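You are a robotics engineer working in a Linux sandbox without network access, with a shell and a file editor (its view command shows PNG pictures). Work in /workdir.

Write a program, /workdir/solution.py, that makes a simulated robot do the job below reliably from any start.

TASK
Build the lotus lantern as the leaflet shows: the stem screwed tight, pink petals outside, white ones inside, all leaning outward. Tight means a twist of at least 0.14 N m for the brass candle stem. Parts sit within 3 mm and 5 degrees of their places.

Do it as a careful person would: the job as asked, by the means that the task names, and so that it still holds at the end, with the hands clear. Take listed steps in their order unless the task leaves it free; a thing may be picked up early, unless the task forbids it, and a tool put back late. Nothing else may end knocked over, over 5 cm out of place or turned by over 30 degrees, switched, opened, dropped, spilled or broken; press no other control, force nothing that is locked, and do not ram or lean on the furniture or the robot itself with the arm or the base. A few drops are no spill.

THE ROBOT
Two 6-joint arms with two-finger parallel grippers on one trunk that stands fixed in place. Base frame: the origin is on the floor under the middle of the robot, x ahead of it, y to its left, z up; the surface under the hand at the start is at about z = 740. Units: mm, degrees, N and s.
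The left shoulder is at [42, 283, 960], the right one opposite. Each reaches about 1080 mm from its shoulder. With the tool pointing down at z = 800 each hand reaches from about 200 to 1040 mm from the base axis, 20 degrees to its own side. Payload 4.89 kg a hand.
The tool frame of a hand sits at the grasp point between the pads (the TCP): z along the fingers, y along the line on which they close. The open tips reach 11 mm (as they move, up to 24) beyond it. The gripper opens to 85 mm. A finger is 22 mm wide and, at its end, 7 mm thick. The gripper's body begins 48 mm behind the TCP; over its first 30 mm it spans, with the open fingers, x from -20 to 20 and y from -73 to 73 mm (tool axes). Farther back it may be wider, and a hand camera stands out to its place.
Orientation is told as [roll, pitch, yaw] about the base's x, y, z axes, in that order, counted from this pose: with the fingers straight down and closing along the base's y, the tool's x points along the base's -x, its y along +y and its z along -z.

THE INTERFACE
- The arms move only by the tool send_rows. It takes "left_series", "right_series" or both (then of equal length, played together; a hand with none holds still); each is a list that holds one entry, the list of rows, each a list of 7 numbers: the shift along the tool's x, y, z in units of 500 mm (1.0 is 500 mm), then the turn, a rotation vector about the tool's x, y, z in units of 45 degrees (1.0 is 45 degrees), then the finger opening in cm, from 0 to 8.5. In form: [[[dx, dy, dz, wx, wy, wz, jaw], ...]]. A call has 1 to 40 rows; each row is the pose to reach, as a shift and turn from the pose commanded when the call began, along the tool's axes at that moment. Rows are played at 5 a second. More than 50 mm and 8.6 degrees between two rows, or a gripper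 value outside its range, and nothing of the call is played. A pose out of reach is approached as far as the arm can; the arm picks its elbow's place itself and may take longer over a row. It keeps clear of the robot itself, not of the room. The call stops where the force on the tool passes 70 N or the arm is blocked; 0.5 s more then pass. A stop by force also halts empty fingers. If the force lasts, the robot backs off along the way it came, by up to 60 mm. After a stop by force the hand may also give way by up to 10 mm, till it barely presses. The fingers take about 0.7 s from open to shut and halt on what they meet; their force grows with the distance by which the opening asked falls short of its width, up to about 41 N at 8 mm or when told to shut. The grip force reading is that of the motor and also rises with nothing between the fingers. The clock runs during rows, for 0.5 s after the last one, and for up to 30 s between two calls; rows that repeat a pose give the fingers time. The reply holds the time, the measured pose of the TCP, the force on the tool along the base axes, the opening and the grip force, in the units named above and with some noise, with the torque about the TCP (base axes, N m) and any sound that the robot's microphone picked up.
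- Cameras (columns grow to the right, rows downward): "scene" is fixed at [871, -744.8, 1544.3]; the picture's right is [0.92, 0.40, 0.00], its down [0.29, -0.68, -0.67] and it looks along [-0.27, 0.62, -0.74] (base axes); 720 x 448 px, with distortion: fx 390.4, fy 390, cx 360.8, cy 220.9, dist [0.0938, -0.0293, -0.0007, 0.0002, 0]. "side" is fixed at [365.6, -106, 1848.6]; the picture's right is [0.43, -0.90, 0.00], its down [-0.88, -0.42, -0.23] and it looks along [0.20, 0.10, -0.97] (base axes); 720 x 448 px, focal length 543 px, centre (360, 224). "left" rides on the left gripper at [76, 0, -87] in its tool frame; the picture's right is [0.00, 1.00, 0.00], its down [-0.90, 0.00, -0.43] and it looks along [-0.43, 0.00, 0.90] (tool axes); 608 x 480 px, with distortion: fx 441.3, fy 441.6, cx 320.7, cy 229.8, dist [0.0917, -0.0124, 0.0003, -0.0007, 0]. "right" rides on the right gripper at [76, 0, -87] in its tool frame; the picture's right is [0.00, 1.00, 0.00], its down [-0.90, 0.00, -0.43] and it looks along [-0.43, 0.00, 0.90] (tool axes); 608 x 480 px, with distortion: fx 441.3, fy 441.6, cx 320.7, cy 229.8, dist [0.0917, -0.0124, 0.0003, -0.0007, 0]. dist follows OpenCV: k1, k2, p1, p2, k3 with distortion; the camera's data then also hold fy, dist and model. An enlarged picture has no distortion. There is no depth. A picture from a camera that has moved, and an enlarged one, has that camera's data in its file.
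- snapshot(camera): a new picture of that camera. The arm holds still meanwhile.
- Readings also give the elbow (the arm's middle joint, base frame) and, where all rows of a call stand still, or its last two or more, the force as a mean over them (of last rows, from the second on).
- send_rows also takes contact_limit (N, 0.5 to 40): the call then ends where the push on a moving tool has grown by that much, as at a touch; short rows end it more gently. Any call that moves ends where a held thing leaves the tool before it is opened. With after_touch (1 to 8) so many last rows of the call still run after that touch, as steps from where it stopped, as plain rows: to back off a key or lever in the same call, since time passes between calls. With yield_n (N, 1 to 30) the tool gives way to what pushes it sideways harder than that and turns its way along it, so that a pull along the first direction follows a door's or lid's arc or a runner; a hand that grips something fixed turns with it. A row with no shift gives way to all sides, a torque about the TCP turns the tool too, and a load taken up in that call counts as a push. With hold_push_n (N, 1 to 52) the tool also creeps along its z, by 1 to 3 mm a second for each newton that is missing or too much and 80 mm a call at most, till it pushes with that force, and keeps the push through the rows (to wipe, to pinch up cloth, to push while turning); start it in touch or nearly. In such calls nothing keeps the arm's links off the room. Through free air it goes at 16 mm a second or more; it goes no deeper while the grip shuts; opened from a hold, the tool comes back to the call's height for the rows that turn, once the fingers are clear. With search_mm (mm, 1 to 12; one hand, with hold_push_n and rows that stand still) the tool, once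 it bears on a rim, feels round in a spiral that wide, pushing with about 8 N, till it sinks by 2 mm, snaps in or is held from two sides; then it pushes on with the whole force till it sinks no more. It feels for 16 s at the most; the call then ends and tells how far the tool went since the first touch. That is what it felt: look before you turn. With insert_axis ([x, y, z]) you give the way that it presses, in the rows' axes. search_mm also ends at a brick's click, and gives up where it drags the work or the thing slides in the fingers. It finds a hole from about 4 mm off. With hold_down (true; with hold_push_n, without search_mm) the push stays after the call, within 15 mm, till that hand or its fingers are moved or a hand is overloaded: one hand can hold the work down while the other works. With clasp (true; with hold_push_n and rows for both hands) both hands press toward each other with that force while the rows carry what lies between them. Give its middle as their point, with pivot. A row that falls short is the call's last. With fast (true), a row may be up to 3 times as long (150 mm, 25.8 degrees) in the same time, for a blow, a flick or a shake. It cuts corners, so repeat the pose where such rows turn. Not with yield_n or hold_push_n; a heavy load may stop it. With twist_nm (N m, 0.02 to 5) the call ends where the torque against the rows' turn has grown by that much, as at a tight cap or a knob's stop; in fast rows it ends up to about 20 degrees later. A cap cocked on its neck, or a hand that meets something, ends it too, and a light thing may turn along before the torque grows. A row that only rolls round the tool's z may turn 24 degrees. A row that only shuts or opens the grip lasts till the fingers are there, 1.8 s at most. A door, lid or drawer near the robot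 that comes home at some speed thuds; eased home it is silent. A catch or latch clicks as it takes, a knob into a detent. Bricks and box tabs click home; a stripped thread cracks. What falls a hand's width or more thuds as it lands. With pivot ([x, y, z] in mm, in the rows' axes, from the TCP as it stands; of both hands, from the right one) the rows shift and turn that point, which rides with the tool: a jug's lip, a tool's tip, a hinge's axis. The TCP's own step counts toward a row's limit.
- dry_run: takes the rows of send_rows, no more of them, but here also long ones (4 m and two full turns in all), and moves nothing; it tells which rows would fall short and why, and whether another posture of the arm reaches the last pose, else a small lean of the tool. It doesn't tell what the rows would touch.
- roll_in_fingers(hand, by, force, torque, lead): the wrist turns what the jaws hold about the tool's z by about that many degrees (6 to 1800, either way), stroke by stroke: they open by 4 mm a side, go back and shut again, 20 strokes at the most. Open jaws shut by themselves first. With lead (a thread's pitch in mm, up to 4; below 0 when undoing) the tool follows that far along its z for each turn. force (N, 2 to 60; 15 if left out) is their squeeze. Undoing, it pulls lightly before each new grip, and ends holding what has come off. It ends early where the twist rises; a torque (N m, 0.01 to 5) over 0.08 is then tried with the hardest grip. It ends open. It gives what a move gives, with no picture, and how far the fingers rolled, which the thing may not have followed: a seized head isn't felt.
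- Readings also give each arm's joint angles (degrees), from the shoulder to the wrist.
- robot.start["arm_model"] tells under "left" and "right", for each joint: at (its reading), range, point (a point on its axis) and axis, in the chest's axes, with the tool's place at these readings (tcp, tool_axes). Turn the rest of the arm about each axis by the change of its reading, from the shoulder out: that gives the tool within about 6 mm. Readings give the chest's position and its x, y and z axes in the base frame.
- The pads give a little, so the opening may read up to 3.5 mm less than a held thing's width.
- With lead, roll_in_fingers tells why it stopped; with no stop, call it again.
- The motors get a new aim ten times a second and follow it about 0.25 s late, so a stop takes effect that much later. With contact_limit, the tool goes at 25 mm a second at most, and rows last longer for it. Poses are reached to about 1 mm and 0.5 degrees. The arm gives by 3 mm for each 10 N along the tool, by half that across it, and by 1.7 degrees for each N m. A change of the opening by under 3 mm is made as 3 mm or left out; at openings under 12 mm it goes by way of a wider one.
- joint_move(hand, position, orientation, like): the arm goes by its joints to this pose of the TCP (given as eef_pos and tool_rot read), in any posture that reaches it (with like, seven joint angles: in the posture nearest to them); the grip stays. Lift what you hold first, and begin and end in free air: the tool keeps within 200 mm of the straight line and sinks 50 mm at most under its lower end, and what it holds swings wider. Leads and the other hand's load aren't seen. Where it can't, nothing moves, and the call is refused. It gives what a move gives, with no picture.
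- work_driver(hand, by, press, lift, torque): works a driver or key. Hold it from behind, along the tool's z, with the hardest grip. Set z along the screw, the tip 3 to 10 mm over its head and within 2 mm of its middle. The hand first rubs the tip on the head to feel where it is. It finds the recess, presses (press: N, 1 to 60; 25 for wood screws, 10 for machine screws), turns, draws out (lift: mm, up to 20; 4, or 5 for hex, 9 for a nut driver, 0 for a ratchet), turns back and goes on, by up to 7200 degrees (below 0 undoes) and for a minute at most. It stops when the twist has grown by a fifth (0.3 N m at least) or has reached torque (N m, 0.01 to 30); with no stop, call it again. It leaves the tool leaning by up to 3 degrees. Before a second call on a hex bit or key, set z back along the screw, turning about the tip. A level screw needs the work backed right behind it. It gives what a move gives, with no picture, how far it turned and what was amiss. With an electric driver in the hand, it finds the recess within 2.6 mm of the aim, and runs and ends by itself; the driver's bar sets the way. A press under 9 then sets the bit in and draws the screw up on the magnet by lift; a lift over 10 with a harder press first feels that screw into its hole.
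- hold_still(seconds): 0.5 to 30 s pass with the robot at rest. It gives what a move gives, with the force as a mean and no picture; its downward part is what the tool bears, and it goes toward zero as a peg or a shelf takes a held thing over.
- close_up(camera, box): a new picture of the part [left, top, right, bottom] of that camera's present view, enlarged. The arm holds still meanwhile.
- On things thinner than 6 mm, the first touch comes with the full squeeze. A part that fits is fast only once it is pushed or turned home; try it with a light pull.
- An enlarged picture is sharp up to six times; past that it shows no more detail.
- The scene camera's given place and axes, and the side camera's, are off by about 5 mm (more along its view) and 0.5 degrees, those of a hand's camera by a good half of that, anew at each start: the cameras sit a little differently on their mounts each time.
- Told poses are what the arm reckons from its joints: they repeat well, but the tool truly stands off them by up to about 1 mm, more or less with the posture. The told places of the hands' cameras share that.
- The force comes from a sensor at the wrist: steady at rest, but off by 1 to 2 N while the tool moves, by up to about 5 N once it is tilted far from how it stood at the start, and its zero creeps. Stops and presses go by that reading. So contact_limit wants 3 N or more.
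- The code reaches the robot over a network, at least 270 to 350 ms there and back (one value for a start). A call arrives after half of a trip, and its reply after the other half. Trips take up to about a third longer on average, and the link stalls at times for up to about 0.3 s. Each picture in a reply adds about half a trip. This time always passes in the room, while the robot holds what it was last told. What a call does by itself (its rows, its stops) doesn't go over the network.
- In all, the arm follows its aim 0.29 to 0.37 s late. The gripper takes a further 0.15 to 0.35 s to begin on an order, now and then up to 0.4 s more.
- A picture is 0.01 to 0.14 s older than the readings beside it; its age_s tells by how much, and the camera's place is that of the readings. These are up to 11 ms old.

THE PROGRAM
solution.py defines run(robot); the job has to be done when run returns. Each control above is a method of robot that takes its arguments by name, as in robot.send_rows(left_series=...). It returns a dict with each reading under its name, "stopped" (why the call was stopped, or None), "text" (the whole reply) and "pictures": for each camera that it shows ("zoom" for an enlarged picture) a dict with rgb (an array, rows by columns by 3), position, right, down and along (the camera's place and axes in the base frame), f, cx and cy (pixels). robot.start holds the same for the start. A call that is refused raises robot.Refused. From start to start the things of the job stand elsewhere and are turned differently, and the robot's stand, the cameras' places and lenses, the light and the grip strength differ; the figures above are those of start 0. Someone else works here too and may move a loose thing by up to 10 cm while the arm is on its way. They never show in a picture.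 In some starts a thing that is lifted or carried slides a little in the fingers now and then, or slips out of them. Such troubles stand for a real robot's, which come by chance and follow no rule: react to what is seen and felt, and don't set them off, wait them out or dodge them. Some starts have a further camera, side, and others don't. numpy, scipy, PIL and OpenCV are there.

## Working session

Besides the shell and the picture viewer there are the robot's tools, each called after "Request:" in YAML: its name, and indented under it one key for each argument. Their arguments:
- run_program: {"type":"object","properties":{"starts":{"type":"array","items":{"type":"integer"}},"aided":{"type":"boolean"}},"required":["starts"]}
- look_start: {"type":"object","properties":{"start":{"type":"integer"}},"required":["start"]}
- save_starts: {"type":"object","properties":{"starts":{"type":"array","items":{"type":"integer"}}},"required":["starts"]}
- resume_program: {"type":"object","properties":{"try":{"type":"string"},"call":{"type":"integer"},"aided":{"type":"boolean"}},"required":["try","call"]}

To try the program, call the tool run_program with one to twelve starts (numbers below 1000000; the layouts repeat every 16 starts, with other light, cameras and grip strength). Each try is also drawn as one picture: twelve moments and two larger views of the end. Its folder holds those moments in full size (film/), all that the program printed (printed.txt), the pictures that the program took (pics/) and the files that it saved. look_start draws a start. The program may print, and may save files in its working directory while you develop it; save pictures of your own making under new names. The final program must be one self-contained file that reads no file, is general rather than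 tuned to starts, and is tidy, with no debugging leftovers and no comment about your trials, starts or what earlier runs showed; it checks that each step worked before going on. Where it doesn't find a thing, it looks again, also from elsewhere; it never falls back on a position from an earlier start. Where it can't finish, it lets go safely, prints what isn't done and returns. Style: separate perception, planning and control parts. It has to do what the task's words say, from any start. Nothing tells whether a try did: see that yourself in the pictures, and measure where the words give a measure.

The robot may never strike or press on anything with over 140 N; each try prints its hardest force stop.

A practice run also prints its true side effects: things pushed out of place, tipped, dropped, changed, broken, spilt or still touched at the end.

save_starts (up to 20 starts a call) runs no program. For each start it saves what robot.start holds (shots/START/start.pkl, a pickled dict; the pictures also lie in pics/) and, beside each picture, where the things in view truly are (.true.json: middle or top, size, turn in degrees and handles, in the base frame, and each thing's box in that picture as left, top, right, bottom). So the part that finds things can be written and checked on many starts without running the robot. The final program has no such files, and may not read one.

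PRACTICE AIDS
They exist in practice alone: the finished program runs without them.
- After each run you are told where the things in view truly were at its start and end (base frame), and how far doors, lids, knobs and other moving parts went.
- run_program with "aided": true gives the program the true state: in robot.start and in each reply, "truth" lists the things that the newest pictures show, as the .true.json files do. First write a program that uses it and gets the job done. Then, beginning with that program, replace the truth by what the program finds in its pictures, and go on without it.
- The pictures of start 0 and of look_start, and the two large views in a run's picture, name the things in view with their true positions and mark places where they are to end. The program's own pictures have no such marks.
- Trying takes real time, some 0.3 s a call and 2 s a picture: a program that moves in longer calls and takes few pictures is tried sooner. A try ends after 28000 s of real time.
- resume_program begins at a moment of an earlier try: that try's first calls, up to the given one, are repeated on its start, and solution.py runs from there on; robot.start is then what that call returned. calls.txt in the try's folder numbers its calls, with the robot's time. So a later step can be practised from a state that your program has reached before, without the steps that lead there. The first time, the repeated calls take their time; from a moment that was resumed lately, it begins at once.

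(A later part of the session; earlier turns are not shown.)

```bash
cd /workdir && cat src/40_room.py src/45_jobs.py
```

```text
# ======================================================================================
# Planning: keeping clear of things on the way
# ======================================================================================

FAR = 40.0                              # a clearance that is plenty
TRAVEL_CLEARANCE = 18.0
LEAST_LEEWAY = 3.0
ROW_SHIFT, ROW_TURN = 46.0, 8.2


@dataclass
class Load:
    """A part in a hand, with its pose in the tool frame and the width that the fingers feel."""
    kind: str
    pose: np.ndarray
    width: float

    def cloud(self, tool):
        return transform(tool @ self.pose, SHAPE[self.kind].cloud)

    def tool_for(self, pose):
        return pose @ inverse(self.pose)


def figure_of(kinematics, tool, opening, load=None):
    """An arm as balls (x, y, z, radius), for the other arm to keep off."""
    hand = transform(tool, hand_points(round(opening))[0])
    balls = [np.c_[hand, np.full(len(hand), 3.0)]]
    posture = kinematics.solve(tool)
    if posture:
        balls.append(np.c_[posture.balls, posture.radii + 10])
    if load:
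        cloud = load.cloud(tool)
        balls.append(np.c_[cloud, np.zeros(len(cloud))])
    return np.concatenate(balls)


class Room:
    """What an arm has to keep off: the things of a scene, and perhaps the other arm."""

    def __init__(self, scene, without=(), figure=np.zeros((0, 4))):
        parts = [part for part in scene.built + scene.loose if part not in without]
        self.drums = np.array([(*scene.base[:2, 3], BASE_RADIUS, BASE_TOP)]
                              + [(*part.pose[:2, 3], ROUND[part.kind].radius, part.pose[2, 3])
                                 for part in parts if part.kind in ROUND])
        self.racks = [(inverse(pose), np.r_[shape.half, 0]) for shape, pose in scene.racks]
        self.to_leaflet = None if scene.leaflet is None else inverse(scene.leaflet)
        petals = np.concatenate([part.cloud for part in parts if part.kind in PETAL]
                                + [np.zeros((1, 3))])
        self.points = np.concatenate([petals, figure[:, :3]])
        self.radii = np.concatenate([np.full(len(petals), 0.5), figure[:, 3]])
        self.tree = cKDTree(self.points)

    def solid_distances(self, points):
        """From the base, the round parts, the boards, the leaflet, the wall and the next desk."""
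        x, y, z = points.T
        gaps = [np.maximum(cdist(points[:, :2], self.drums[:, :2]) - self.drums[:, 2],
                           z[:, None] - self.drums[:, 3]).min(axis=1),
                np.maximum(WORK_HALF_SIZE[1] - np.abs(y - WORK_MIDDLE[1]), z - TABLE_Z - 70)]
        gaps += [box_distances(transform(to_rack, points), -half - 100 * UP, half)
                 for to_rack, half in self.racks]
        if self.to_leaflet is not None:
            x, y, z = transform(self.to_leaflet, points).T
            depth, _, height = LEAFLET.TOP
            face = (z * depth - x * height) / np.hypot(depth, height)
            gaps += [np.max([face, np.abs(y) - LEAFLET.HALF_WIDTH, z - height], axis=0) - 4,
                     LEAFLET.WALL - x]
        return np.min(gaps, axis=0)

    def distance_to(self, cloud):
        return min(self.solid_distances(cloud).min(), self.tree.query(cloud)[0].min() - 2)

    def clearance(self, kinematics, tool, opening, load=None):
        """The least gap around the arm, the hand and its load; negative where they don't fit.

        The fingers' ends may go close to things and right down to the table, the rest may not."""
        posture = kinematics.solve(tool)
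        if posture is None or posture.leeway < 0:
            return -FAR
        points, slim = hand_points(round(opening))
        hand, boxes = transform(tool, points), gripper_boxes(opening)
        local = transform(inverse(tool), self.points)
        near = box_distances(local, boxes.min(axis=(0, 1)), boxes.max(axis=(0, 1))) < FAR + self.radii
        gaps = [self.solid_distances(hand) - 3 * ~slim,
                hand[:, 2] - TABLE_Z + np.where(slim, 5, -3),
                box_distances(local[near, None], boxes[:, 0], boxes[:, 1])
                - self.radii[near, None] - 3 * ~SLIM_BOXES,
                np.minimum(self.solid_distances(posture.balls), posture.balls[:, 2] - TABLE_Z)
                - posture.radii - 8,
                (cdist(posture.balls, self.points) - self.radii).min(axis=1) - posture.radii - 8]
        if load:
            cloud = load.cloud(tool)
            gaps += [self.distance_to(cloud), cloud[:, 2] - TABLE_Z]
        return min(np.min(gap, initial=FAR) for gap in gaps)

    def clearance_along(self, kinematics, tools, opening, load=None, enough=0.0):
        """The least clearance at these poses; it gives up at the first one below `enough`."""
        least = FAR
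        for tool in tools:
            least = min(least, self.clearance(kinematics, tool, opening, load))
            if least < enough:
                break
        return least


def line(start, goal, step=ROW_SHIFT):
    """Evenly spaced poses on the shortest way from `start` (left out) to `goal`."""
    distance, angle = gap_between(start, goal)
    count = int(max(1, np.ceil(distance / step), np.ceil(angle / ROW_TURN)))
    return [blend(start, goal, (k + 1) / count) for k in range(count)]


def glide(kinematics, start, goal):
    """Like line(), but the wrist rolls the way round that its range allows.  None if it can't."""
    ends = [kinematics.solve(pose) for pose in (start, goal)]
    if None in ends:
        return None
    swing = unit(np.cross(start[:3, 2], goal[:3, 2])) * angle_between(start[:3, 2], goal[:3, 2])
    count = len(line(start, goal))
    while count < 150:
        path = [start]
        for share in np.arange(1, count + 1) / count:
            pose = pose_of(start[:3, 3] + share * (goal - start)[:3, 3],
                           turn(share * swing) @ start[:3, :3])
            posture = kinematics.solve(pose)
            if posture is None:
                return None
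            roll = ends[0].roll + share * (ends[1].roll - ends[0].roll)
            path.append(pose @ pose_of(rotation=turn_z(roll - posture.roll)))
        excess = max(gap_between(a, b)[1] for a, b in zip(path, path[1:])) / ROW_TURN
        if excess <= 1:
            return path[1:-1] + [goal]
        count = int(np.ceil(count * excess))
    return None


def raised(pose, height):
    return shifted(pose, max(0.0, height - pose[2, 3]) * UP)


def route(room, kinematics, start, goal, opening, load=None):
    """The lowest clear way up, across and down to the goal; None if there is none."""
    need = min(TRAVEL_CLEARANCE,
               room.clearance_along(kinematics, [start, goal], opening, load, -FAR) - 2)
    if room.clearance(kinematics, goal, opening, load) < 0:
        return None
    ends = [(raised(start, height), raised(goal, height))
            for height in (0, *(TABLE_Z + np.array([130, 170, 220, 290, 400])))]
    ways = [[*pair] for pair in ends]
    ways += [[a, pose_of(halfway, blend(a, b, 0.5)[:3, :3]), b] for a, b in ends[3:]
             for halfway in ([520, (a[1, 3] + b[1, 3]) / 2, max(a[2, 3], b[2, 3])],)]
    for way in ways:
        path = []
        for a, b in zip([start] + way, way + [goal]):
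            leg = [] if gap_between(a, b) < (0.1, 0.1) else glide(kinematics, a, b)
            if leg is None:
                break
            path += path[-1:] * bool(leg) + leg
        else:
            between = [blend(a, b, 0.5) for a, b in zip([start] + path, path)]
            if room.clearance_along(kinematics, path + between, opening, load, need) >= need:
                return path or [goal]
    return None


def camera_tool(target, bearing, dip, distance, mount=CAMERA_MOUNT):
    """The tool pose from which a hand's camera looks at a target, along this bearing and dip."""
    along = np.cos(np.radians(dip)) * heading(bearing) - np.sin(np.radians(dip)) * UP
    right = heading(bearing + 90)
    camera = pose_of(target - distance * along, np.c_[right, np.cross(along, right), along])
    return camera @ inverse(mount)
# ======================================================================================
# Planning: which part next, by which hand and with which grip
# ======================================================================================

FINGER_PLAY = 9.0                       # the fingers come and go this much wider than the part
LOOK_BACK = 70.0                        # a hand looks at a part from this far before its grip
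HOVER = 100.0                           # a petal arrives this high over its seat
TIP_HEIGHT = 1.0                        # of the fingertips over what a part lies on
LANTERN_BERTH = 235.0                   # other work is done this far from the lantern's middle
SETTING_LEANS = {"pink": (-20, -10, -30, 0, -40), "white": (15, 25, 5, 35)}
NO_WAY = 1e4


@dataclass(frozen=True)
class Grip:
    """A way to hold a part.

    Styles: "rim" round a round part; "waist" by a petal's edges, fit for setting it in;
    "tab" by the ends of its tab, fit for handing it over; "across" only to move it away.
    The angle is the hand's lean in a petal's frame, or its yaw over a round part."""
    kind: str
    style: str
    angle: float
    camera_inside: bool = True
    cost: float = 0.0

    @property
    def width(self):
        return 16.0 if self.style == "tab" else SHAPE[self.kind].width

    @property
    def opening(self):
        return self.width + FINGER_PLAY

    @property
    def depths(self):
        """How far the fingertips should reach past the point that they hold, and at least."""
        if self.style == "rim":
            return ROUND[self.kind].grip_depth, 5.0
        return {"waist": (9.0, 5.0), "tab": (6.5, 1.5), "across": (7.0, 1.5)}[self.style]

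    @cached_property
    def pose(self):
        """Of the tool in the part's frame."""
        if self.style == "rim":
            pose = pose_of(rotation=turn_z(self.angle) @ TOOL_DOWN)
        else:
            pose = pose_of([0, 0, 7] if self.style == "tab" else PETAL[self.kind].waist,
                           turn_x(-self.angle) @ turn_z(90 if self.camera_inside else -90)
                           @ TOOL_DOWN)
        return backed(pose, finger_reach(self.width) - self.depths[0])

    @property
    def load(self):
        return Load(self.kind, inverse(self.pose), self.width)


@lru_cache(maxsize=None)
def setting_grips(kind):
    if kind in ROUND:
        return [Grip(kind, "rim", yaw, cost=abs(yaw) / 90) for yaw in range(-165, 180, 15)]
    return [Grip(kind, "waist", lean, inside, 1.5 * rank + (0 if inside else 14))
            for rank, lean in enumerate(SETTING_LEANS[kind]) for inside in (True, False)]


def pitch_of(pose):
    return float(np.degrees(np.arctan2(pose[2, 1], pose[2, 2])))


def upright_grips(part, style):
    """Grips from about straight above on a petal as it lies."""
    return [Grip(part.kind, style, round(pitch_of(part.pose) + tilt), inside,
                 abs(tilt) / 6 + inside)
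            for tilt in (0, -12, 12, -24, 24) for inside in (False, True)]


def tightness(clearance):
    """The cost of having this little room."""
    return NO_WAY if clearance < 0.3 else 4 * max(0.0, 3.8 - clearance)


def strain(kinematics, tool):
    """The cost of a posture near the arm's limits."""
    posture = kinematics.solve(tool)
    if posture is None or posture.leeway < LEAST_LEEWAY:
        return NO_WAY
    return 0.3 * max(0.0, 14 - posture.leeway)


def lies_under(lower, upper):
    """Whether one part would lift the other one with it."""
    near = cdist(lower.cloud[:, :2], upper.cloud[:, :2]) < 3.5
    above = (upper.cloud[:, 2] - lower.cloud[:, 2:])[near]
    return len(above) > 5 and above.mean() > 0


@dataclass
class Pick:
    part: Part
    hand: str
    grip: Grip
    tool: np.ndarray
    cost: float


@dataclass
class Job:
    """Take a part; perhaps hand it over at a meeting pose; set it in its place, or else aside."""
    pick: Pick
    place: tuple = None
    second_grip: Grip = None
    meeting: np.ndarray = None


class Planner:
    def __init__(self, kinematics):
        self.kinematics = kinematics
        self.failed_picks, self.failed_settings = [], []

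    # ---- taking a part

    def pick(self, scene, room, part, hand, grip):
        """The pick with this hand and grip, or None if there is no room for it."""
        tool = part.pose @ grip.pose
        if tool[2, 2] > -0.55:
            return None
        outer = grip.opening / 2 + 7
        tips = transform(tool, grid([-11, 0, 11], [-outer, -grip.width / 2, grip.width / 2, outer],
                                    [finger_reach(grip.width)]))
        lack = max(0.0, TIP_HEIGHT - np.min(tips[:, 2] - scene.floor(tips))) / -tool[2, 2]
        tool, kinematics = backed(tool, lack), self.kinematics[hand]
        lookout = backed(tool, LOOK_BACK)
        cost = max(strain(kinematics, tool), strain(kinematics, lookout))
        if lack > grip.depths[0] - grip.depths[1] or cost >= NO_WAY:
            return None
        way = [backed(tool, back) for back in (0, 10, 25, 45)] + [shifted(tool, 55 * UP)]
        cost += tightness(room.clearance_along(kinematics, way, grip.opening))
        if cost >= NO_WAY or room.clearance(kinematics, lookout, WIDE_OPEN) < 2:
            return None
        cost += grip.cost + 0.5 * lack - SIDE[hand] * tool[1, 3] / 250
        cost += sum(3 + 12 * (old.hand == hand and gap_between(old.tool, tool)[1] < 8)
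                    for old in self.failed_picks
                    if np.linalg.norm(old.part.middle - part.middle) < 12)
        return Pick(part, hand, grip, tool, cost)

    def picks(self, scene, room, part, grips):
        found = [self.pick(scene, room, part, hand, grip) for hand in HANDS for grip in grips]
        return sorted(filter(None, found), key=lambda pick: pick.cost)

    def useful_picks(self, scene, room, part):
        """Picks after which the part can go to the lantern."""
        tabs = upright_grips(part, "tab") if part.kind in PETAL else []
        return self.picks(scene, room, part, setting_grips(part.kind) + tabs)

    # ---- setting it in

    def setting_cost(self, scene, room, hand, load, place):
        kinematics = self.kinematics[hand]
        tool = load.tool_for(scene.seat(place, lean=0))
        way = ([shifted(tool, height * UP) for height in (0, 15, 35, 60, HOVER)]
               + [backed(tool, back) for back in (15, 35, LOOK_BACK)])
        cost = max(strain(kinematics, pose) for pose in (tool, way[4], way[-1]))
        if cost < NO_WAY:
            cost += tightness(room.clearance_along(kinematics, way, load.width + FINGER_PLAY))
        return cost + 8 * self.failed_settings.count((hand, place))

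    def round_seat(self, scene, hand, load):
        """The pose for a round part in its place that suits the hand best; it may turn at will."""
        room, seat = Room(scene), scene.seat((load.kind, 0))
        kinematics = self.kinematics[hand]

        def cost(pose):
            tool = load.tool_for(pose)
            return (strain(kinematics, tool) + gap_between(tool, pose_of(rotation=TOOL_DOWN))[1] / 30
                    + tightness(room.clearance(kinematics, tool, WIDE_OPEN)))
        return min((seat @ pose_of(rotation=turn_z(yaw)) for yaw in range(0, 360, 15)), key=cost)

    def meeting_pose(self, scene, pick, second_grip):
        """Where, over the table and off the lantern, a petal can pass from hand to hand."""
        giver, taker = pick.hand, OTHER[pick.hand]
        held = inverse(pick.part.pose) @ pick.tool
        apart = wrap(pick.grip.angle - second_grip.angle)
        attitude = (turn_z(0 if apart * SIDE[giver] > 0 else 180)
                    @ turn_x(second_grip.angle + apart / 2))
        spots = scene.spots(70, 30)
        from_lantern = np.linalg.norm(spots[:, :2] - scene.base[:2, 3], axis=1)
        detour = np.linalg.norm(spots - pick.part.middle, axis=1) + from_lantern
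        spots = spots[np.argsort(detour + 10 * np.maximum(LANTERN_BERTH - from_lantern, 0))][:24]
        room = Room(scene, [pick.part])
        for yaws in ((0, -20, 20), (-45, 45, -70, 70)):
            for spot, height, yaw in itertools.product(spots, (75, 130), yaws):
                pose = pose_of(spot + height * UP, turn_z(yaw) @ attitude)
                ways = {hand: [backed(pose @ grip, back) for back in (0, 35, LOOK_BACK)]
                        for hand, grip in ((giver, held), (taker, second_grip.pose))}
                if (all(strain(self.kinematics[hand], tool) < 2
                        for hand in HANDS for tool in ways[hand][::2])
                        and all(room.clearance_along(self.kinematics[hand], ways[hand], 65,
                                                     enough=20) >= 20 for hand in HANDS)
                        and self.hands_pass(scene, pick, second_grip, ways)):
                    return pose
        return None

    def hands_pass(self, scene, pick, second_grip, ways):
        """Whether each hand can come and go while the other one holds the petal."""
        openings = {pick.hand: pick.grip.opening, OTHER[pick.hand]: second_grip.opening}
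        for hand, other in OTHER.items():
            figure = figure_of(self.kinematics[other], ways[other][0], openings[other])
            if Room(scene, [pick.part], figure).clearance_along(
                    self.kinematics[hand], ways[hand], openings[hand]) < 4:
                return False
        return True

    def petal_job(self, scene, parts):
        """Shares the free slots out among the loose petals, and returns the job to begin with."""
        room, kind = Room(scene), parts[0].kind
        places, grips = scene.free_places(kind), setting_grips(kind)
        setting = {(hand, grip, place): self.setting_cost(scene, room, hand, grip.load, place)
                   for hand in HANDS for grip in grips for place in places}
        options = {}
        for i, part in enumerate(parts):
            picks = self.useful_picks(scene, room, part)
            for j, place in enumerate(places):
                way = np.linalg.norm(scene.seat(place)[:3, 3] - part.middle) / 150
                jobs = [(way + pick.cost + setting[pick.hand, pick.grip, place], Job(pick, place))
                        for pick in picks if pick.grip.style == "waist"]
                jobs += [(way + 16 + pick.cost + grip.cost + setting[OTHER[pick.hand], grip, place],
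                          Job(pick, place, grip))
                         for pick in picks if pick.grip.style == "tab" for grip in grips]
                options[i, j] = sorted((job for job in jobs if job[0] < NO_WAY / 2),
                                       key=lambda job: job[0])
        costs = np.array([[options[i, j][0][0] if options[i, j] else 100.0
                           for j in range(len(places))] for i in range(len(parts))])
        shares = set(zip(*linear_sum_assignment(costs + self.doubts(parts)[:, None])))
        hurry = self.urgencies(scene, parts)
        for i, j in sorted(options, key=lambda ij: (-hurry[ij[0]] + costs[ij] / 10
                                                    + 3 * (ij not in shares))):
            for _, job in options[i, j][:4]:
                if job.second_grip:
                    job.meeting = self.meeting_pose(scene, job.pick, job.second_grip)
                if job.second_grip is None or job.meeting is not None:
                    return job
        return None

    @staticmethod
    def doubts(parts):
        return np.array([60 * max(0.0, 0.5 - part.support) for part in parts])

    def urgencies(self, scene, parts):
        """Petals near the lantern go first, those that lie under others or are in doubt last."""
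        return [-np.linalg.norm(part.middle - scene.base[:3, 3]) / 200 - doubt / 5
                - 10 * any(lies_under(part, other) for other in scene.loose if other is not part)
                for part, doubt in zip(parts, self.doubts(parts))]

    # ---- moving it out of the way

    def crowds_lantern(self, scene, part):
        """Whether a petal is in the way of the pink ones, or would be out of reach beside them."""
        distance = np.linalg.norm(part.cloud[:, :2] - scene.base[:2, 3], axis=1).min()
        if not BASE_RADIUS - 5 < distance < LANTERN_BERTH - 20:
            return distance <= BASE_RADIUS - 5
        grown = replace(scene, loose=[], filled=scene.filled + scene.free_places("pink"))
        if Room(grown).tree.query(part.cloud)[0].min() < 18:
            return True
        best = [min((pick.cost for pick in self.useful_picks(state, Room(state), part)),
                    default=NO_WAY) for state in (replace(scene, loose=[]), grown)]
        return best[1] > best[0] + 9

    def resting_place(self, scene, hand, load, near):
        """A free place on the table or a board where the hand can lay its load down."""
        room, kinematics = Room(scene), self.kinematics[hand]
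        if load.kind in ROUND:
            rest = pose_of((TABLE_Z + ROUND[load.kind].height) * UP)
        else:
            shape = PETAL[load.kind]
            lean = pitch_of(load.pose) + 180
            pitch = min(shape.rests[0] + np.array([0, 180]), key=lambda p: abs(wrap(p - lean)) + (
                40 if p != shape.rests[0] else 0))
            rest = shape.resting(turn_x(lean + np.clip(wrap(pitch - lean), -48, 48)))
            rest = shifted(rest, -transform(rest, shape.waist) * [1, 1, 0])
        spots = scene.spots(25, 35)
        spots = spots[np.linalg.norm(spots[:, :2] - scene.base[:2, 3], axis=1) > LANTERN_BERTH]
        spots[:, 2] = scene.floor(spots) - TABLE_Z
        spots = spots[np.argsort(np.linalg.norm(spots - near, axis=1) + 5 * spots[:, 2])]
        free = room.tree.query(spots + TABLE_Z * UP)[0]
        for berth in (30, 16):
            for spot, yaw in itertools.product(spots[free > berth + 15], range(0, 360, 30)):
                pose = pose_of(spot, turn_z(yaw)) @ rest
                if self.is_free(scene, room, Part(load.kind, pose), berth):
                    way = [shifted(load.tool_for(pose), up * UP) for up in (3, 30, 60)]
                    if strain(kinematics, way[0]) < 1 and room.clearance_along(
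                            kinematics, way, load.width + FINGER_PLAY, enough=3) >= 3:
                        return pose
        return None

    @staticmethod
    def is_free(scene, room, part, berth):
        """Whether a part would lie on one level, with this much room all round it."""
        around = (part.cloud[::6, None] + circle(berth, count=8)).reshape(-1, 3)
        floor = scene.floor(around)
        if floor.min() != floor.max() or floor[0] == BASE_TOP:
            return False
        around[:, 2] = floor + 6
        return (room.solid_distances(around).min() > 0
                and room.tree.query(part.cloud)[0].min() > berth)

    def clearing_job(self, scene, parts):
        """A job that moves one of these parts to a free place."""
        room = Room(scene)
        for part in sorted(parts, key=lambda part: any(
                lies_under(part, other) for other in scene.loose if other is not part)):
            grips = setting_grips(part.kind)
            if part.kind in PETAL:
                grips = upright_grips(part, "tab") + upright_grips(part, "across") + grips
            for pick in self.picks(scene, room, part, grips):
                return Job(pick)
        return None

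    # ---- the order of things

    def next_job(self, scene, kind):
        """The next job towards having the parts of this kind in their places."""
        parts = [part for part in scene.loose if part.kind == kind]
        job = None
        if kind in ROUND:
            for part in parts:
                picks = self.useful_picks(scene, Room(scene), part)
                job = Job(picks[0], (kind, 0)) if picks else None
        elif parts:
            crowding = [part for part in scene.loose if part.kind in PETAL
                        and scene.free_places("pink") and self.crowds_lantern(scene, part)]
            if [part.kind for part in crowding] == [kind]:
                job = self.petal_job(scene, crowding)
            job = job or self.clearing_job(scene, sorted(crowding, key=lambda p: p.kind == kind))
            job = job or self.petal_job(scene, parts) or self.clearing_job(scene, parts)
        neighbours = [other for other in scene.loose if other.kind != kind and any(
            cdist(other.cloud, part.cloud).min() < 45 for part in parts)]
        return job or self.clearing_job(scene, neighbours)
```

```bash
cd /workdir && cat src/30_vision.py src/35_find.py
```

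```text
# ======================================================================================
# Perception: pictures and the fitting of shapes to them
# ======================================================================================

class View:
    """A picture from a hand's camera, with the pose and the opening of that hand."""

    def __init__(self, picture, hand, tool, opening, mount):
        self.rgb = picture["rgb"]
        self.hand, self.tool, self.opening = hand, tool, opening
        self.pose = tool @ mount
        self.focal = np.array([picture["f"], picture.get("fy", picture["f"])], float)
        self.centre = np.array([picture["cx"], picture["cy"]], float)
        self.distortion = np.array(picture.get("dist", np.zeros(5)), float)
        self.size = np.array(self.rgb.shape[1::-1])

    @property
    def eye(self):
        return self.pose[:3, 3]

    def project(self, points):
        local = (np.atleast_2d(points) - self.eye) @ self.pose[:3, :3]
        x, y = np.clip(local[:, :2] / np.maximum(local[:, 2:], 1e-3), -2, 2).T
        k1, k2, p1, p2, k3 = self.distortion
        r2 = x * x + y * y
        bulge = np.minimum(r2, 1.2)
        gain = 1 + k1 * bulge + k2 * bulge ** 2 + k3 * bulge ** 3
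        return self.centre + self.focal * np.c_[x * gain + 2 * p1 * x * y + p2 * (r2 + 2 * x * x),
                                                y * gain + p1 * (r2 + 2 * y * y) + 2 * p2 * x * y]

    def rays(self, pixels):
        flat = (np.atleast_2d(pixels) - self.centre) / self.focal
        flat = cv2.undistortPoints(flat[:, None], np.eye(3), self.distortion)[:, 0]
        return unit(np.c_[flat, np.ones(len(flat))] @ self.pose[:3, :3].T)

    def on_level(self, pixels, z):
        """The points at height z that these pixels show."""
        rays = self.rays(pixels)
        return self.eye + rays * ((z - self.eye[2]) / np.minimum(rays[:, 2:], -0.05))

    def scale(self, point):
        """Pixels per mm at a point."""
        return self.focal[0] / max((point - self.eye) @ self.pose[:3, 2], 1.0)

    def contains(self, pixels, margin=0):
        return np.all((pixels >= margin) & (pixels <= self.size - 1 - margin), axis=-1)

    def behind_fingers(self, points):
        to_tool = inverse(self.tool)
        return blocked_by(finger_boxes(self.opening) + [[-1.0], [1.0]],
                          transform(to_tool, self.eye), transform(to_tool, points))

    def sees(self, points, margin=3):
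        return self.contains(self.project(points), margin) & ~self.behind_fingers(points)

    def sample(self, image, pixels):
        """The image's values at an array (rows, columns, 2) of pixels."""
        pixels = pixels.astype(np.float32)
        return cv2.remap(image, pixels[..., 0], pixels[..., 1], cv2.INTER_LINEAR,
                         borderMode=cv2.BORDER_REPLICATE)

    @cached_property
    def layers(self):
        """The one-channel pictures in which the parts' edges show best."""
        red, green, blue = cv2.split(self.rgb.astype(np.float32))
        glare = 2 * np.maximum(np.minimum(red, green) - 205, 0)
        return {"green": green, "blue": blue,
                "greyness": 600 * blue / (red + green + blue + 12) - glare}

    @cached_property
    def clear(self):
        """1 where the picture shows the room, 0 where the hand's own fingers may be."""
        mask = np.ones(self.rgb.shape[:2], np.uint8)
        for low, high in finger_boxes(self.opening) + [[-1.5], [1.5]]:
            corners = self.project(transform(self.tool, box_corners(low, high)))
            cv2.fillConvexPoly(mask, cv2.convexHull(corners.astype(np.int32)), 0)
        return mask

    @cached_property
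    def colours(self):
        """The picture divided by the colour of the grey table, which undoes the colour cast."""
        pixels = grid(np.arange(4, self.size[0], 8), np.arange(4, self.size[1], 8))
        spots = self.on_level(pixels, TABLE_Z)
        seen = self.rgb[pixels[:, 1], pixels[:, 0]].astype(float) + 1
        greyish = ((self.clear[pixels[:, 1], pixels[:, 0]] > 0)
                   & (seen.min(axis=1) > 0.72 * seen.max(axis=1)) & (seen.max(axis=1) > 30))
        central = greyish & np.all(np.abs(spots[:, :2] - [660, -80]) < [240, 450], axis=1)
        chosen = seen[central if central.sum() > 150 else greyish]
        if len(chosen) == 0:
            chosen = seen
        level = chosen.mean(axis=1, keepdims=True)
        grey = np.median(chosen / level, axis=0) * np.median(level)
        return cv2.GaussianBlur((self.rgb / grey).astype(np.float32), (0, 0), 0.6)


def blocked_by(boxes, eye, points):
    """Which of the lines from the eye to the points pass through one of the boxes."""
    rays = points - eye
    rays = np.where(np.abs(rays) < 1e-9, 1e-9, rays)[:, None, None]
    crossings = (boxes - eye) / rays
    enter = crossings.min(axis=2).max(axis=2)
    leave = crossings.max(axis=2).min(axis=2)
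    return np.any((enter < leave) & (enter < 1) & (leave > 0), axis=1)


@dataclass
class Matches:
    """Edge points of a shape and where one view shows them."""
    view: View
    points: np.ndarray
    pixels: np.ndarray
    normals: np.ndarray
    weight: np.ndarray
    expected: float

    def errors(self, pose, bleed=0.0):
        """In pixels.  `bleed` is how far blur makes the bright side of the main edges grow."""
        return np.sum((self.view.project(transform(pose, self.points)) - self.pixels)
                      * self.normals, axis=1) - bleed * (self.weight == 1)


def match_edges(view, shape, pose, reach, hidden=None):
    """Look for each visible edge point within `reach` mm to either side of where it should be."""
    edges = shape.edges(transform(inverse(pose), view.eye))
    points = transform(pose, edges.points)
    usable = edges.visible & view.sees(points)
    if hidden is not None:
        usable &= ~hidden(points, view.eye)
    if not usable.any():
        return Matches(view, np.zeros((0, 3)), np.zeros((0, 2)), np.zeros((0, 2)), np.zeros(0), 0)
    points, weight = points[usable], edges.weight[usable]
    pixels = view.project(points)
    normals = unit(view.project(points + 0.1 * edges.brighter[usable] @ pose[:3, :3].T) - pixels)
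    scale = view.scale(points.mean(axis=0))
    limit = max(reach * scale, 1.5)
    steps = np.arange(-np.ceil(limit) - 3, np.ceil(limit) + 3.1, 0.5)
    lines = pixels[:, None] + steps[:, None] * normals[:, None]
    beside = normals[:, None, ::-1] * [1, -1] * np.clip(0.4 * scale, 0.5, 2.0)
    image = view.layers[shape.layer]
    profile = sum(view.sample(image, lines + k * beside) for k in (-1, 0, 1)) / 3
    slope = 2 * ndimage.gaussian_filter1d(profile, 1.5, axis=1, order=1)
    score = slope * np.exp(-0.7 * (steps / limit) ** 2) * (np.abs(steps) <= limit)
    best = np.clip(score.argmax(axis=1), 1, len(steps) - 2)
    before, peak, after = (slope[np.arange(len(best)), best + k] for k in (-1, 0, 1))
    offset = steps[best] + 0.25 * np.clip((before - after)
                                          / np.minimum(before - 2 * peak + after, -1e-6), -2, 2)
    strong = np.percentile(peak[weight == weight.max()], 70)
    found = peak > np.maximum(2.0, np.where(weight == 1, 0.3, 0.08) * strong)
    return Matches(view, edges.points[usable][found], (pixels + offset[:, None] * normals)[found],
                   normals[found], weight[found], float(weight.sum()))


def solve_robustly(errors, weights, tolerances, spread, start, rounds=3):
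    """Parameters near zero (by `spread`) that make the errors small; outliers count little."""
    values, spread = np.array(start, float), np.asarray(spread, float)
    for _ in range(rounds):
        now = errors(values)
        slopes = np.array([errors(values + 0.01 * step) - now
                           for step in np.eye(len(values))]).T / 0.01
        trust = weights / (tolerances ** 2 + now ** 2)
        information = slopes.T @ (slopes * trust[:, None]) + np.diag(spread ** -2)
        values -= np.linalg.solve(information, slopes.T @ (trust * now) + values / spread ** 2)
    return values, information


def nudge(values):
    """The small motion given by a shift and a rotation vector."""
    return pose_of(values[:3], turn(values[3:6]))


@dataclass
class Fit:
    pose: np.ndarray
    support: float          # share of the expected edges that were found in their place
    evidence: float         # weighted number of those edges
    values: np.ndarray


def fit_shape(shape, views, guess, frame, spread, reaches, hidden=None):
    """Move a shape from `guess` until its edges lie on those in the views.

    `spread` tells how far it may shift along and turn about the axes of `frame`."""
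    local = inverse(frame) @ guess

    def pose_at(values):
        return frame @ nudge(values) @ local

    values, matches, scales = np.zeros(7), [], None
    for reach in reaches:
        matches = [match_edges(view, shape, pose_at(values), reach, hidden) for view in views]
        weights = np.concatenate([m.weight for m in matches])
        if len(weights) < 8:
            return Fit(guess, 0.0, 0.0, values)
        scales = np.concatenate([np.full(len(m.weight), m.view.scale(guess[:3, 3]))
                                 for m in matches])
        values, _ = solve_robustly(
            lambda v: np.concatenate([m.errors(pose_at(v), v[6]) for m in matches]),
            0.25 * weights, np.maximum(0.35, 0.25 * reach * scales), [*spread, 0.3], values,
            rounds=2)
    errors = np.concatenate([m.errors(pose_at(values), values[6]) for m in matches])
    evidence = float(weights @ np.exp(-0.5 * (errors / (0.4 + shape.slack * scales)) ** 2))
    return Fit(pose_at(values), evidence / sum(m.expected for m in matches), evidence, values)

# ======================================================================================
# Perception: finding the things on the table
# ======================================================================================

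MAP_CORNER, MAP_STEP, MAP_CELLS = np.array([150.0, -760.0]), 2.0, (500, 720)


def map_point(cells):
    return MAP_CORNER + MAP_STEP * np.asarray(cells, float)


def top_view(view, z):
    """What a view shows at height z, as a map with x down its rows; and where it shows it."""
    rows, columns = (np.arange(n // 10 + 2) * 10 - 5.5 for n in MAP_CELLS)
    spots = map_point(grid(rows, columns))
    pixels = view.project(np.c_[spots, np.full(len(spots), z)]).astype(np.float32)
    pixels = cv2.resize(pixels.reshape(len(rows), len(columns), 2), None, fx=10, fy=10)
    pixels = np.ascontiguousarray(pixels[10:-10, 10:-10])
    seen = cv2.remap(view.clear, pixels[..., 0], pixels[..., 1], cv2.INTER_NEAREST)
    return view.sample(view.colours, pixels), seen > 0


def greenness(colours):
    red, green, blue = cv2.split(colours)
    return np.clip(8 * (green - np.maximum(red, blue)) / (red + green + blue + 0.2), 0, 0.5) * 2


def warmth(colours):
    """Near 0 for the table, 0.5 for wood, more for brass and amber."""
    red, green, blue = cv2.split(colours)
    return np.clip((red - blue) / (red + 0.1), 0, 1) * (green > 0.9 * blue)


def brassiness(colours):
    """Brass is warm, or white with glare."""
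    return np.maximum(warmth(colours), np.clip(2 * (colours[..., 1] - 1.3), 0, 0.8))


def paleness(colours):
    return np.log(colours.min(axis=2) + 0.2)


def pinkness(colours):
    red, green, blue = cv2.split(colours)
    return (np.minimum(red, 1.5 * blue - 0.5 * green) + blue - 2 * green) / (red + blue + 0.1)


def mosaic(views, z, measure):
    """A measure of colour over the table, averaged over the views that show each place."""
    maps = [top_view(view, z) for view in views]
    count = sum(seen.astype(np.float32) for _, seen in maps)
    return sum(measure(colours) * seen for colours, seen in maps) / np.maximum(count, 1), count > 0


def masked_mean(values, seen, kernel):
    kernel = kernel.astype(np.float32) / kernel.sum()
    seen = seen.astype(np.float32)
    share = cv2.filter2D(seen, -1, kernel, borderType=cv2.BORDER_CONSTANT)
    total = cv2.filter2D(values * seen, -1, kernel, borderType=cv2.BORDER_CONSTANT)
    return total / np.maximum(share, 0.05), share


def disc_spots(values, seen, radius, count):
    """The places where a disc of this radius stands out most from its surroundings."""
    reach = int((radius + 12) / MAP_STEP)
    distance = MAP_STEP * np.hypot(*np.mgrid[-reach:reach + 1, -reach:reach + 1])
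    inside, share = masked_mean(values, seen, distance < radius - 1)
    around, _ = masked_mean(values, seen, (distance > radius + 4) & (distance < radius + 12))
    score = (inside - around) * np.clip(2.5 * share - 1, 0, 1)
    spots = []
    for _ in range(count):
        cell = np.unravel_index(score.argmax(), score.shape)
        spots.append(map_point(cell))
        cv2.circle(score, (int(cell[1]), int(cell[0])), int(radius / MAP_STEP), -9.0, -1)
    return spots


def views_of(views, points, most=4):
    """The nearest views that show most of these points."""
    showing = [view for view in views if view.sees(points).mean() > 0.6]
    return sorted(showing, key=lambda view: -view.scale(points[0]))[:most]


def fit_base(views, guess, reaches=(3, 2, 1, 0.6), hidden=None):
    return fit_shape(BASE, views, guess, guess, [6, 6, 0.3, 0.01, 0.01, 5], reaches, hidden)


def darkest_slots(view, guess, shift, twist):
    """The pose, within this shift and twist of the guess, that puts the slots on dark spots."""
    shifts = grid(span(-shift, shift, 1.5), span(-shift, shift, 1.5), [0])
    poses = [guess @ pose_of(rotation=turn_z(angle)) for angle in span(-twist, twist, 2)]
    points = np.array([transform(pose, BASE.slots) for pose in poses])[:, None] + shifts[:, None]
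    pixels = view.project(points.reshape(-1, 3)).reshape(len(poses), -1, 2)
    green, sigma = view.layers["green"], max(0.6, view.scale(guess[:3, 3]))
    darkness = ((cv2.GaussianBlur(green, (0, 0), sigma) + 5)
                / (cv2.GaussianBlur(green, (0, 0), 6 * sigma) + 5))
    score = np.where(view.contains(pixels), np.minimum(view.sample(darkness, pixels), 1), 1)
    score = score.reshape(points.shape[:3]).sum(axis=2)
    angle, spot = np.unravel_index(score.argmin(), score.shape)
    return shifted(poses[angle], shifts[spot])


def find_base(views):
    """The green disc; its slots tell how it is turned, but for steps of 60 degrees."""
    fits = []
    for spot in disc_spots(*mosaic(views, BASE_TOP, greenness), BASE_RADIUS, 3):
        guess = pose_of([*spot, BASE_TOP])
        fits += [fit_base([view], darkest_slots(view, guess, 15, 30), (2, 1.5, 1))
                 for view in views_of(views, transform(guess, BASE.slots), 2)]
    best = max(fits, key=lambda fit: fit.evidence, default=None)
    return best.pose if best and best.support > 0.3 else None


def calibrate(views, base):
    """Each hand camera's true mount and the base's pose, from views of the slots."""
    hands = sorted({view.hand for view in views})
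    spread = np.r_[10, 10, 10, np.tile([2, 2, 5, 0.3, 0.3, 0.3], len(hands)),
                   np.tile([0.2] * 3, len(views))]

    def mount_at(values, hand):
        at = 3 + 6 * hands.index(hand)
        return CAMERA_MOUNT @ nudge(values[at:at + 6])

    def base_at(values):
        return shifted(base @ pose_of(rotation=turn_z(values[2])), [values[0], values[1], 0])

    def place_views(values):
        for view, wobble in zip(views, values[3 + 6 * len(hands):].reshape(-1, 3)):
            view.pose = shifted(view.tool @ mount_at(values, view.hand), wobble)

    def errors(values):
        place_views(values)
        return np.concatenate([m.errors(base_at(values)) for m in matches])

    matches = []
    for view in views:
        guess = darkest_slots(view, base, 18, 4)
        fit = fit_shape(BASE, [view], guess, guess, [5, 5, 5, 0.3, 0.3, 3], (3, 2, 1, 0.6))
        if fit.support > 0.5:
            matches.append(match_edges(view, BASE, fit.pose, 0.6))
    weights = np.concatenate([m.weight for m in matches])
    values = np.zeros(len(spread))
    for tolerance in (10.0, 2.0, 0.4):
        values, _ = solve_robustly(errors, 0.25 * weights, tolerance, spread, values, rounds=2)
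    place_views(values)
    return {hand: mount_at(values, hand) for hand in hands}, base_at(values), len(matches)


def best_placing(values, template, angles):
    """Where and how turned a template of weights, given by (ahead, aside), best meets a map."""
    step = 2 * MAP_STEP
    offsets = step * np.stack(np.mgrid[-42:43, -62:63], -1)
    values = np.ascontiguousarray(values[::2, ::2], np.float32)
    placings = []
    for angle in angles:
        weights = template(*np.moveaxis(offsets @ turn_z(angle)[:2, :2], -1, 0))
        score = cv2.filter2D(values, -1, np.float32(weights), borderType=cv2.BORDER_CONSTANT)
        cell = np.unravel_index(score.argmax(), score.shape)
        placings.append((score[cell] * step ** 2, map_point(2 * np.array(cell)), angle))
    return max(placings, key=lambda placing: placing[0])


def find_leaflet(views, base):
    """The long pale edge with which the leaflet stands on the table, behind the base."""
    def edge(ahead, aside):
        along = np.abs(aside) < LEAFLET.HALF_WIDTH
        paper = along & (ahead > 0) & (ahead < 16)
        table = ((along & (ahead < 0) & (ahead > -16))
                 | (~along & (np.abs(aside) < 245) & (np.abs(ahead) < 16)))
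        return paper / paper.sum() - table / table.sum()

    def paper(colours):
        return np.clip(colours.min(axis=2) - 1, 0, 0.6)

    values, _ = mosaic(views, TABLE_Z, paper)
    values[:int((base[0, 3] - MAP_CORNER[0]) / MAP_STEP)] = 0
    _, spot, angle = best_placing(values, edge, span(-24, 24, 2))
    guess = pose_of([*spot, TABLE_Z], turn_z(angle))
    fit = fit_shape(LEAFLET, views, guess, guess, [8, 25, 0.1, 0.01, 0.01, 3], (14, 10, 6, 3))
    return fit.pose if fit.support > 0.25 else None


def woodenness(colours):
    """1 for a board, 0 for a petal that may lie on one, -1 for anything else."""
    red, green, blue = cv2.split(colours)
    wood = (red > 0.8) & (blue < 0.72 * red) & (blue > 0.33 * red) & (green < 0.93 * red)
    petal = (pinkness(colours) > 0.06) | (colours.min(axis=2) > 1.4)
    return np.where(petal, 0.0, np.where(wood, 1.0, -1.0))


def find_racks(views):
    """The wooden boards, as (shape, pose)."""
    values, _ = mosaic(views, RACK_TOP, woodenness)
    racks = []
    for _ in RACKS:
        placings = [(*best_placing(values, shape.covers, np.arange(-90, 90, 5)), shape)
                    for shape in RACKS]
        score, spot, angle, shape = max(placings, key=lambda placing: placing[0])
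        if score < 15000:
            break
        guess = pose_of([*spot, RACK_TOP], turn_z(angle))
        cell = (spot - MAP_CORNER) / MAP_STEP
        cv2.circle(values, (int(cell[1]), int(cell[0])), int(130 / MAP_STEP), -1.0, -1)
        fit = fit_shape(shape, views, guess, guess, [6, 6, 0.1, 0.01, 0.01, 3], (8, 5, 2.5))
        racks.append((shape, fit.pose))
    return racks


def fit_round(kind, views, guess, spread=(6, 6, 1, 0.01, 0.01), reaches=(5, 3, 2, 1.5),
              hidden=None):
    fit = fit_shape(ROUND[kind], views, guess, guess, [*spread, 0.01], reaches, hidden)
    return Part(kind, fit.pose, fit.support)


def find_round(kind, views, scene):
    """The stem, liner or tealight where it stands on the table, on a board or on the base."""
    shape, found = ROUND[kind], []
    measure = {"stem": brassiness, "liner": warmth, "tealight": paleness}[kind]
    for floor in (TABLE_Z, RACK_TOP, BASE_TOP):
        top = floor + shape.height
        for spot in disc_spots(*mosaic(views, top, measure), shape.radius, 14):
            guess = pose_of([*spot, top])
            near = views_of(views, transform(guess, shape.cloud))
            if near and not scene.off_limits(guess[:3, 3], near[0].eye):
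                part = fit_round(kind, near, guess)
                found += [part] if any(looks_like(part, view) for view in near) else []
        best = max(found, key=lambda part: part.support, default=None)
        if best and best.support > 0.58:
            return best
    return None


def fit_petal(kind, views, guess, spread, reaches=(5, 3, 2, 1), pivot=None, hidden=None):
    """`spread`: shifts across, along and up, then pitch, roll and yaw about the pivot."""
    across = unit(guess[:3, 0] * [1, 1, 0])
    frame = pose_of(transform(guess, PETAL[kind].waist if pivot is None else pivot),
                    np.c_[across, np.cross(UP, across), UP])
    fit = fit_shape(PETAL[kind], views, guess, frame, spread, reaches, hidden)
    return Part(kind, fit.pose, fit.support)


def glass_blobs(view, kind):
    """Outlines of the patches that may be a petal's glass, whole and sharply bounded."""
    if kind == "pink":
        values, levels = pinkness(view.colours), (0.05, 0.09, 0.14)
    else:
        values, levels = paleness(view.colours), np.arange(-0.3, 1.0, 0.09)
    edge = cv2.erode(view.clear, np.ones((5, 5)), borderValue=0) == 0
    blobs = []
    for level in levels:
        mask = cv2.morphologyEx((values > level).astype(np.uint8), cv2.MORPH_OPEN, np.ones((3, 3)))
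        for contour in cv2.findContours(mask, cv2.RETR_LIST, cv2.CHAIN_APPROX_NONE)[0]:
            area = -cv2.contourArea(contour, oriented=True)
            if area < 150 or edge[contour[:, 0, 1], contour[:, 0, 0]].mean() > 0.12:
                continue
            moments = cv2.moments(contour)
            centre = np.array([moments["m10"], moments["m01"]]) / moments["m00"]
            spot = view.on_level(centre, TABLE_Z + 20)[0]
            solidity = area / cv2.contourArea(cv2.convexHull(contour))
            if 450 < area / view.scale(spot) ** 2 < 6500 and solidity > 0.8:
                blobs.append((solidity * area ** 0.08, centre, spot, contour))
    kept = []
    for blob in sorted(blobs, key=lambda blob: -blob[0]):
        if all(np.linalg.norm(blob[2] - other[2]) > 8 for other in kept):
            kept.append(blob)
    return [blob[1:] for blob in kept]


@dataclass
class Attitude:
    """A way in which a petal may lie or stand, and how far a fit may stray from it."""
    name: str
    pose: np.ndarray
    spread: tuple


@lru_cache(maxsize=None)
def petal_attitudes(kind, unusual):
    """The usual ones, on the table or a board; or those in which a fall may leave it."""
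    shape = PETAL[kind]
    if unusual:
        return [Attitude("any", shape.resting(turn_x(pitch) @ turn_z(roll), TABLE_Z + lift),
                         (8, 8, 6, 12, 20, 10))
                for pitch in range(-170, 190, 20) for roll in (0, -40, 40) for lift in (0, 22, 50)]
    flat, propped, standing = (turn_x(pitch) for pitch in (*shape.rests, -RESTING_LEAN))
    return [Attitude("flat", shape.resting(flat), (6, 6, 0.2, 0.3, 0.3, 8)),
            Attitude("propped", shape.resting(propped), (6, 6, 0.2, 1.5, 1.5, 8)),
            Attitude("on board", shape.resting(flat, RACK_TOP), (6, 6, 0.2, 0.3, 0.3, 8)),
            Attitude("standing", shape.resting(standing, TABLE_Z + 5), (6, 6, 0.2, 1, 0.5, 8))]


def likelihood(part, attitude, scene):
    """The petal's support, less where it would hang in the air or be sunk into something."""
    floor = scene.floor(part.cloud)
    gaps = part.cloud[:, 2] - floor
    if attitude.name == "standing":
        return part.support * (floor[0] > TABLE_Z)
    if attitude.name == "on board":
        return part.support * (0.95 if np.mean(floor > TABLE_Z) > 0.7 else 0.0)
    hanging = attitude.name == "propped" and floor.max() == TABLE_Z
    return part.support * (0.85 if hanging else 1) * (0.8 if np.mean(gaps < -6) > 0.06 else 1)


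def petal_guesses(view, kind, centre, contour, unusual, count):
    """The poses whose outlines look most like this blob."""
    shape = PETAL[kind]
    inside = np.zeros(view.rgb.shape[:2], np.uint8)
    cv2.drawContours(inside, [contour], -1, 1, -1)
    distance = (cv2.distanceTransform(inside, cv2.DIST_L2, 3)
                + cv2.distanceTransform(1 - inside, cv2.DIST_L2, 3))
    outline = (shape.wire + 1.5 * shape.inward)[::2]
    middle = np.average(shape.rim * [0, 1, 1], axis=0, weights=shape.rim[:, 0])
    yaws = np.array([turn_z(angle) for angle in range(0, 360, 6)])
    guesses = []
    for attitude in petal_attitudes(kind, unusual):
        rotations = yaws @ attitude.pose[:3, :3]
        anchor = view.on_level(centre, transform(attitude.pose, middle)[2])[0]
        points = anchor + (outline - middle) @ rotations.transpose(0, 2, 1)
        pixels = view.project(points.reshape(-1, 3)).reshape(len(yaws), -1, 2)
        misfit = np.minimum(view.sample(distance, pixels) / view.scale(anchor), 6).mean(axis=1)
        for i in np.flatnonzero((misfit <= np.roll(misfit, 1)) & (misfit < np.roll(misfit, -1))):
            guesses.append((misfit[i], attitude,
                            pose_of(anchor - rotations[i] @ middle, rotations[i])))
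    return [guess[1:] for guess in sorted(guesses, key=lambda g: g[0])[:count] if guess[0] < 4]


def same_petal(a, b):
    """Whether two finds lie so much upon each other that they must be one petal."""
    gaps = np.linalg.norm(a.cloud[::3, None, :2] - b.cloud[None, ::2, :2], axis=2)
    return a.kind == b.kind and np.mean(gaps.min(axis=1) < 6) > 0.6


def explains(part, view, pixel):
    hull = cv2.convexHull(view.project(part.cloud).astype(np.float32))
    depth = cv2.pointPolygonTest(hull, tuple(map(float, pixel)), True)
    return depth > 6 * view.scale(part.middle)


def find_petals(kind, views, scene, unusual=False):
    """The petals of one colour that the views show, other than those already in the scene."""
    known, found = scene.built + scene.loose, []
    blobs = [(view, *blob) for view in views for blob in glass_blobs(view, kind)]
    blobs.sort(key=lambda blob: np.linalg.norm(blob[1] - blob[0].centre) / blob[0].focal[0])
    for view, centre, spot, contour in blobs:
        sure = known + [part for part in found if part.support > 0.55]
        if scene.off_limits(spot, view.eye) or any(explains(part, view, centre) for part in sure):
            continue
        tries = []
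        for attitude, guess in petal_guesses(view, kind, centre, contour, unusual,
                                             10 if unusual else 7):
            near = views_of(views, transform(guess, PETAL[kind].cloud[::4]), 3) or [view]
            part = fit_petal(kind, near, guess, attitude.spread,
                             pivot=None if unusual else np.zeros(3))
            tries.append(Part(kind, part.pose, likelihood(part, attitude, scene)))
        best = max(tries, key=lambda part: part.support, default=None)
        if best and best.support > 0.33 and looks_like(best, view):
            found.append(best)
    kept = []
    for part in sorted(found, key=lambda part: -part.support):
        if not any(same_petal(part, other) for other in known + kept):
            kept.append(part)
    return kept


def looks_like(part, view):
    """Whether the middle of a part has the colour of its kind."""
    if part.kind in PETAL:
        spots = PETAL[part.kind].rim[3:-3] * [0, 1, 1]
    else:
        spots = circle(ROUND[part.kind].radius / 2, count=12)
    colours = view.sample(view.colours, view.project(transform(part.pose, spots))[None])
    pink, warm, brassy = (np.median(measure(colours)) for measure in (pinkness, warmth, brassiness))
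    return {"pink": pink > 0.06, "white": pink < 0.06 and warm < 0.3, "stem": brassy > 0.5,
            "liner": warm > 0.45, "tealight": pink < 0.06 and warm < 0.3}[part.kind]
```

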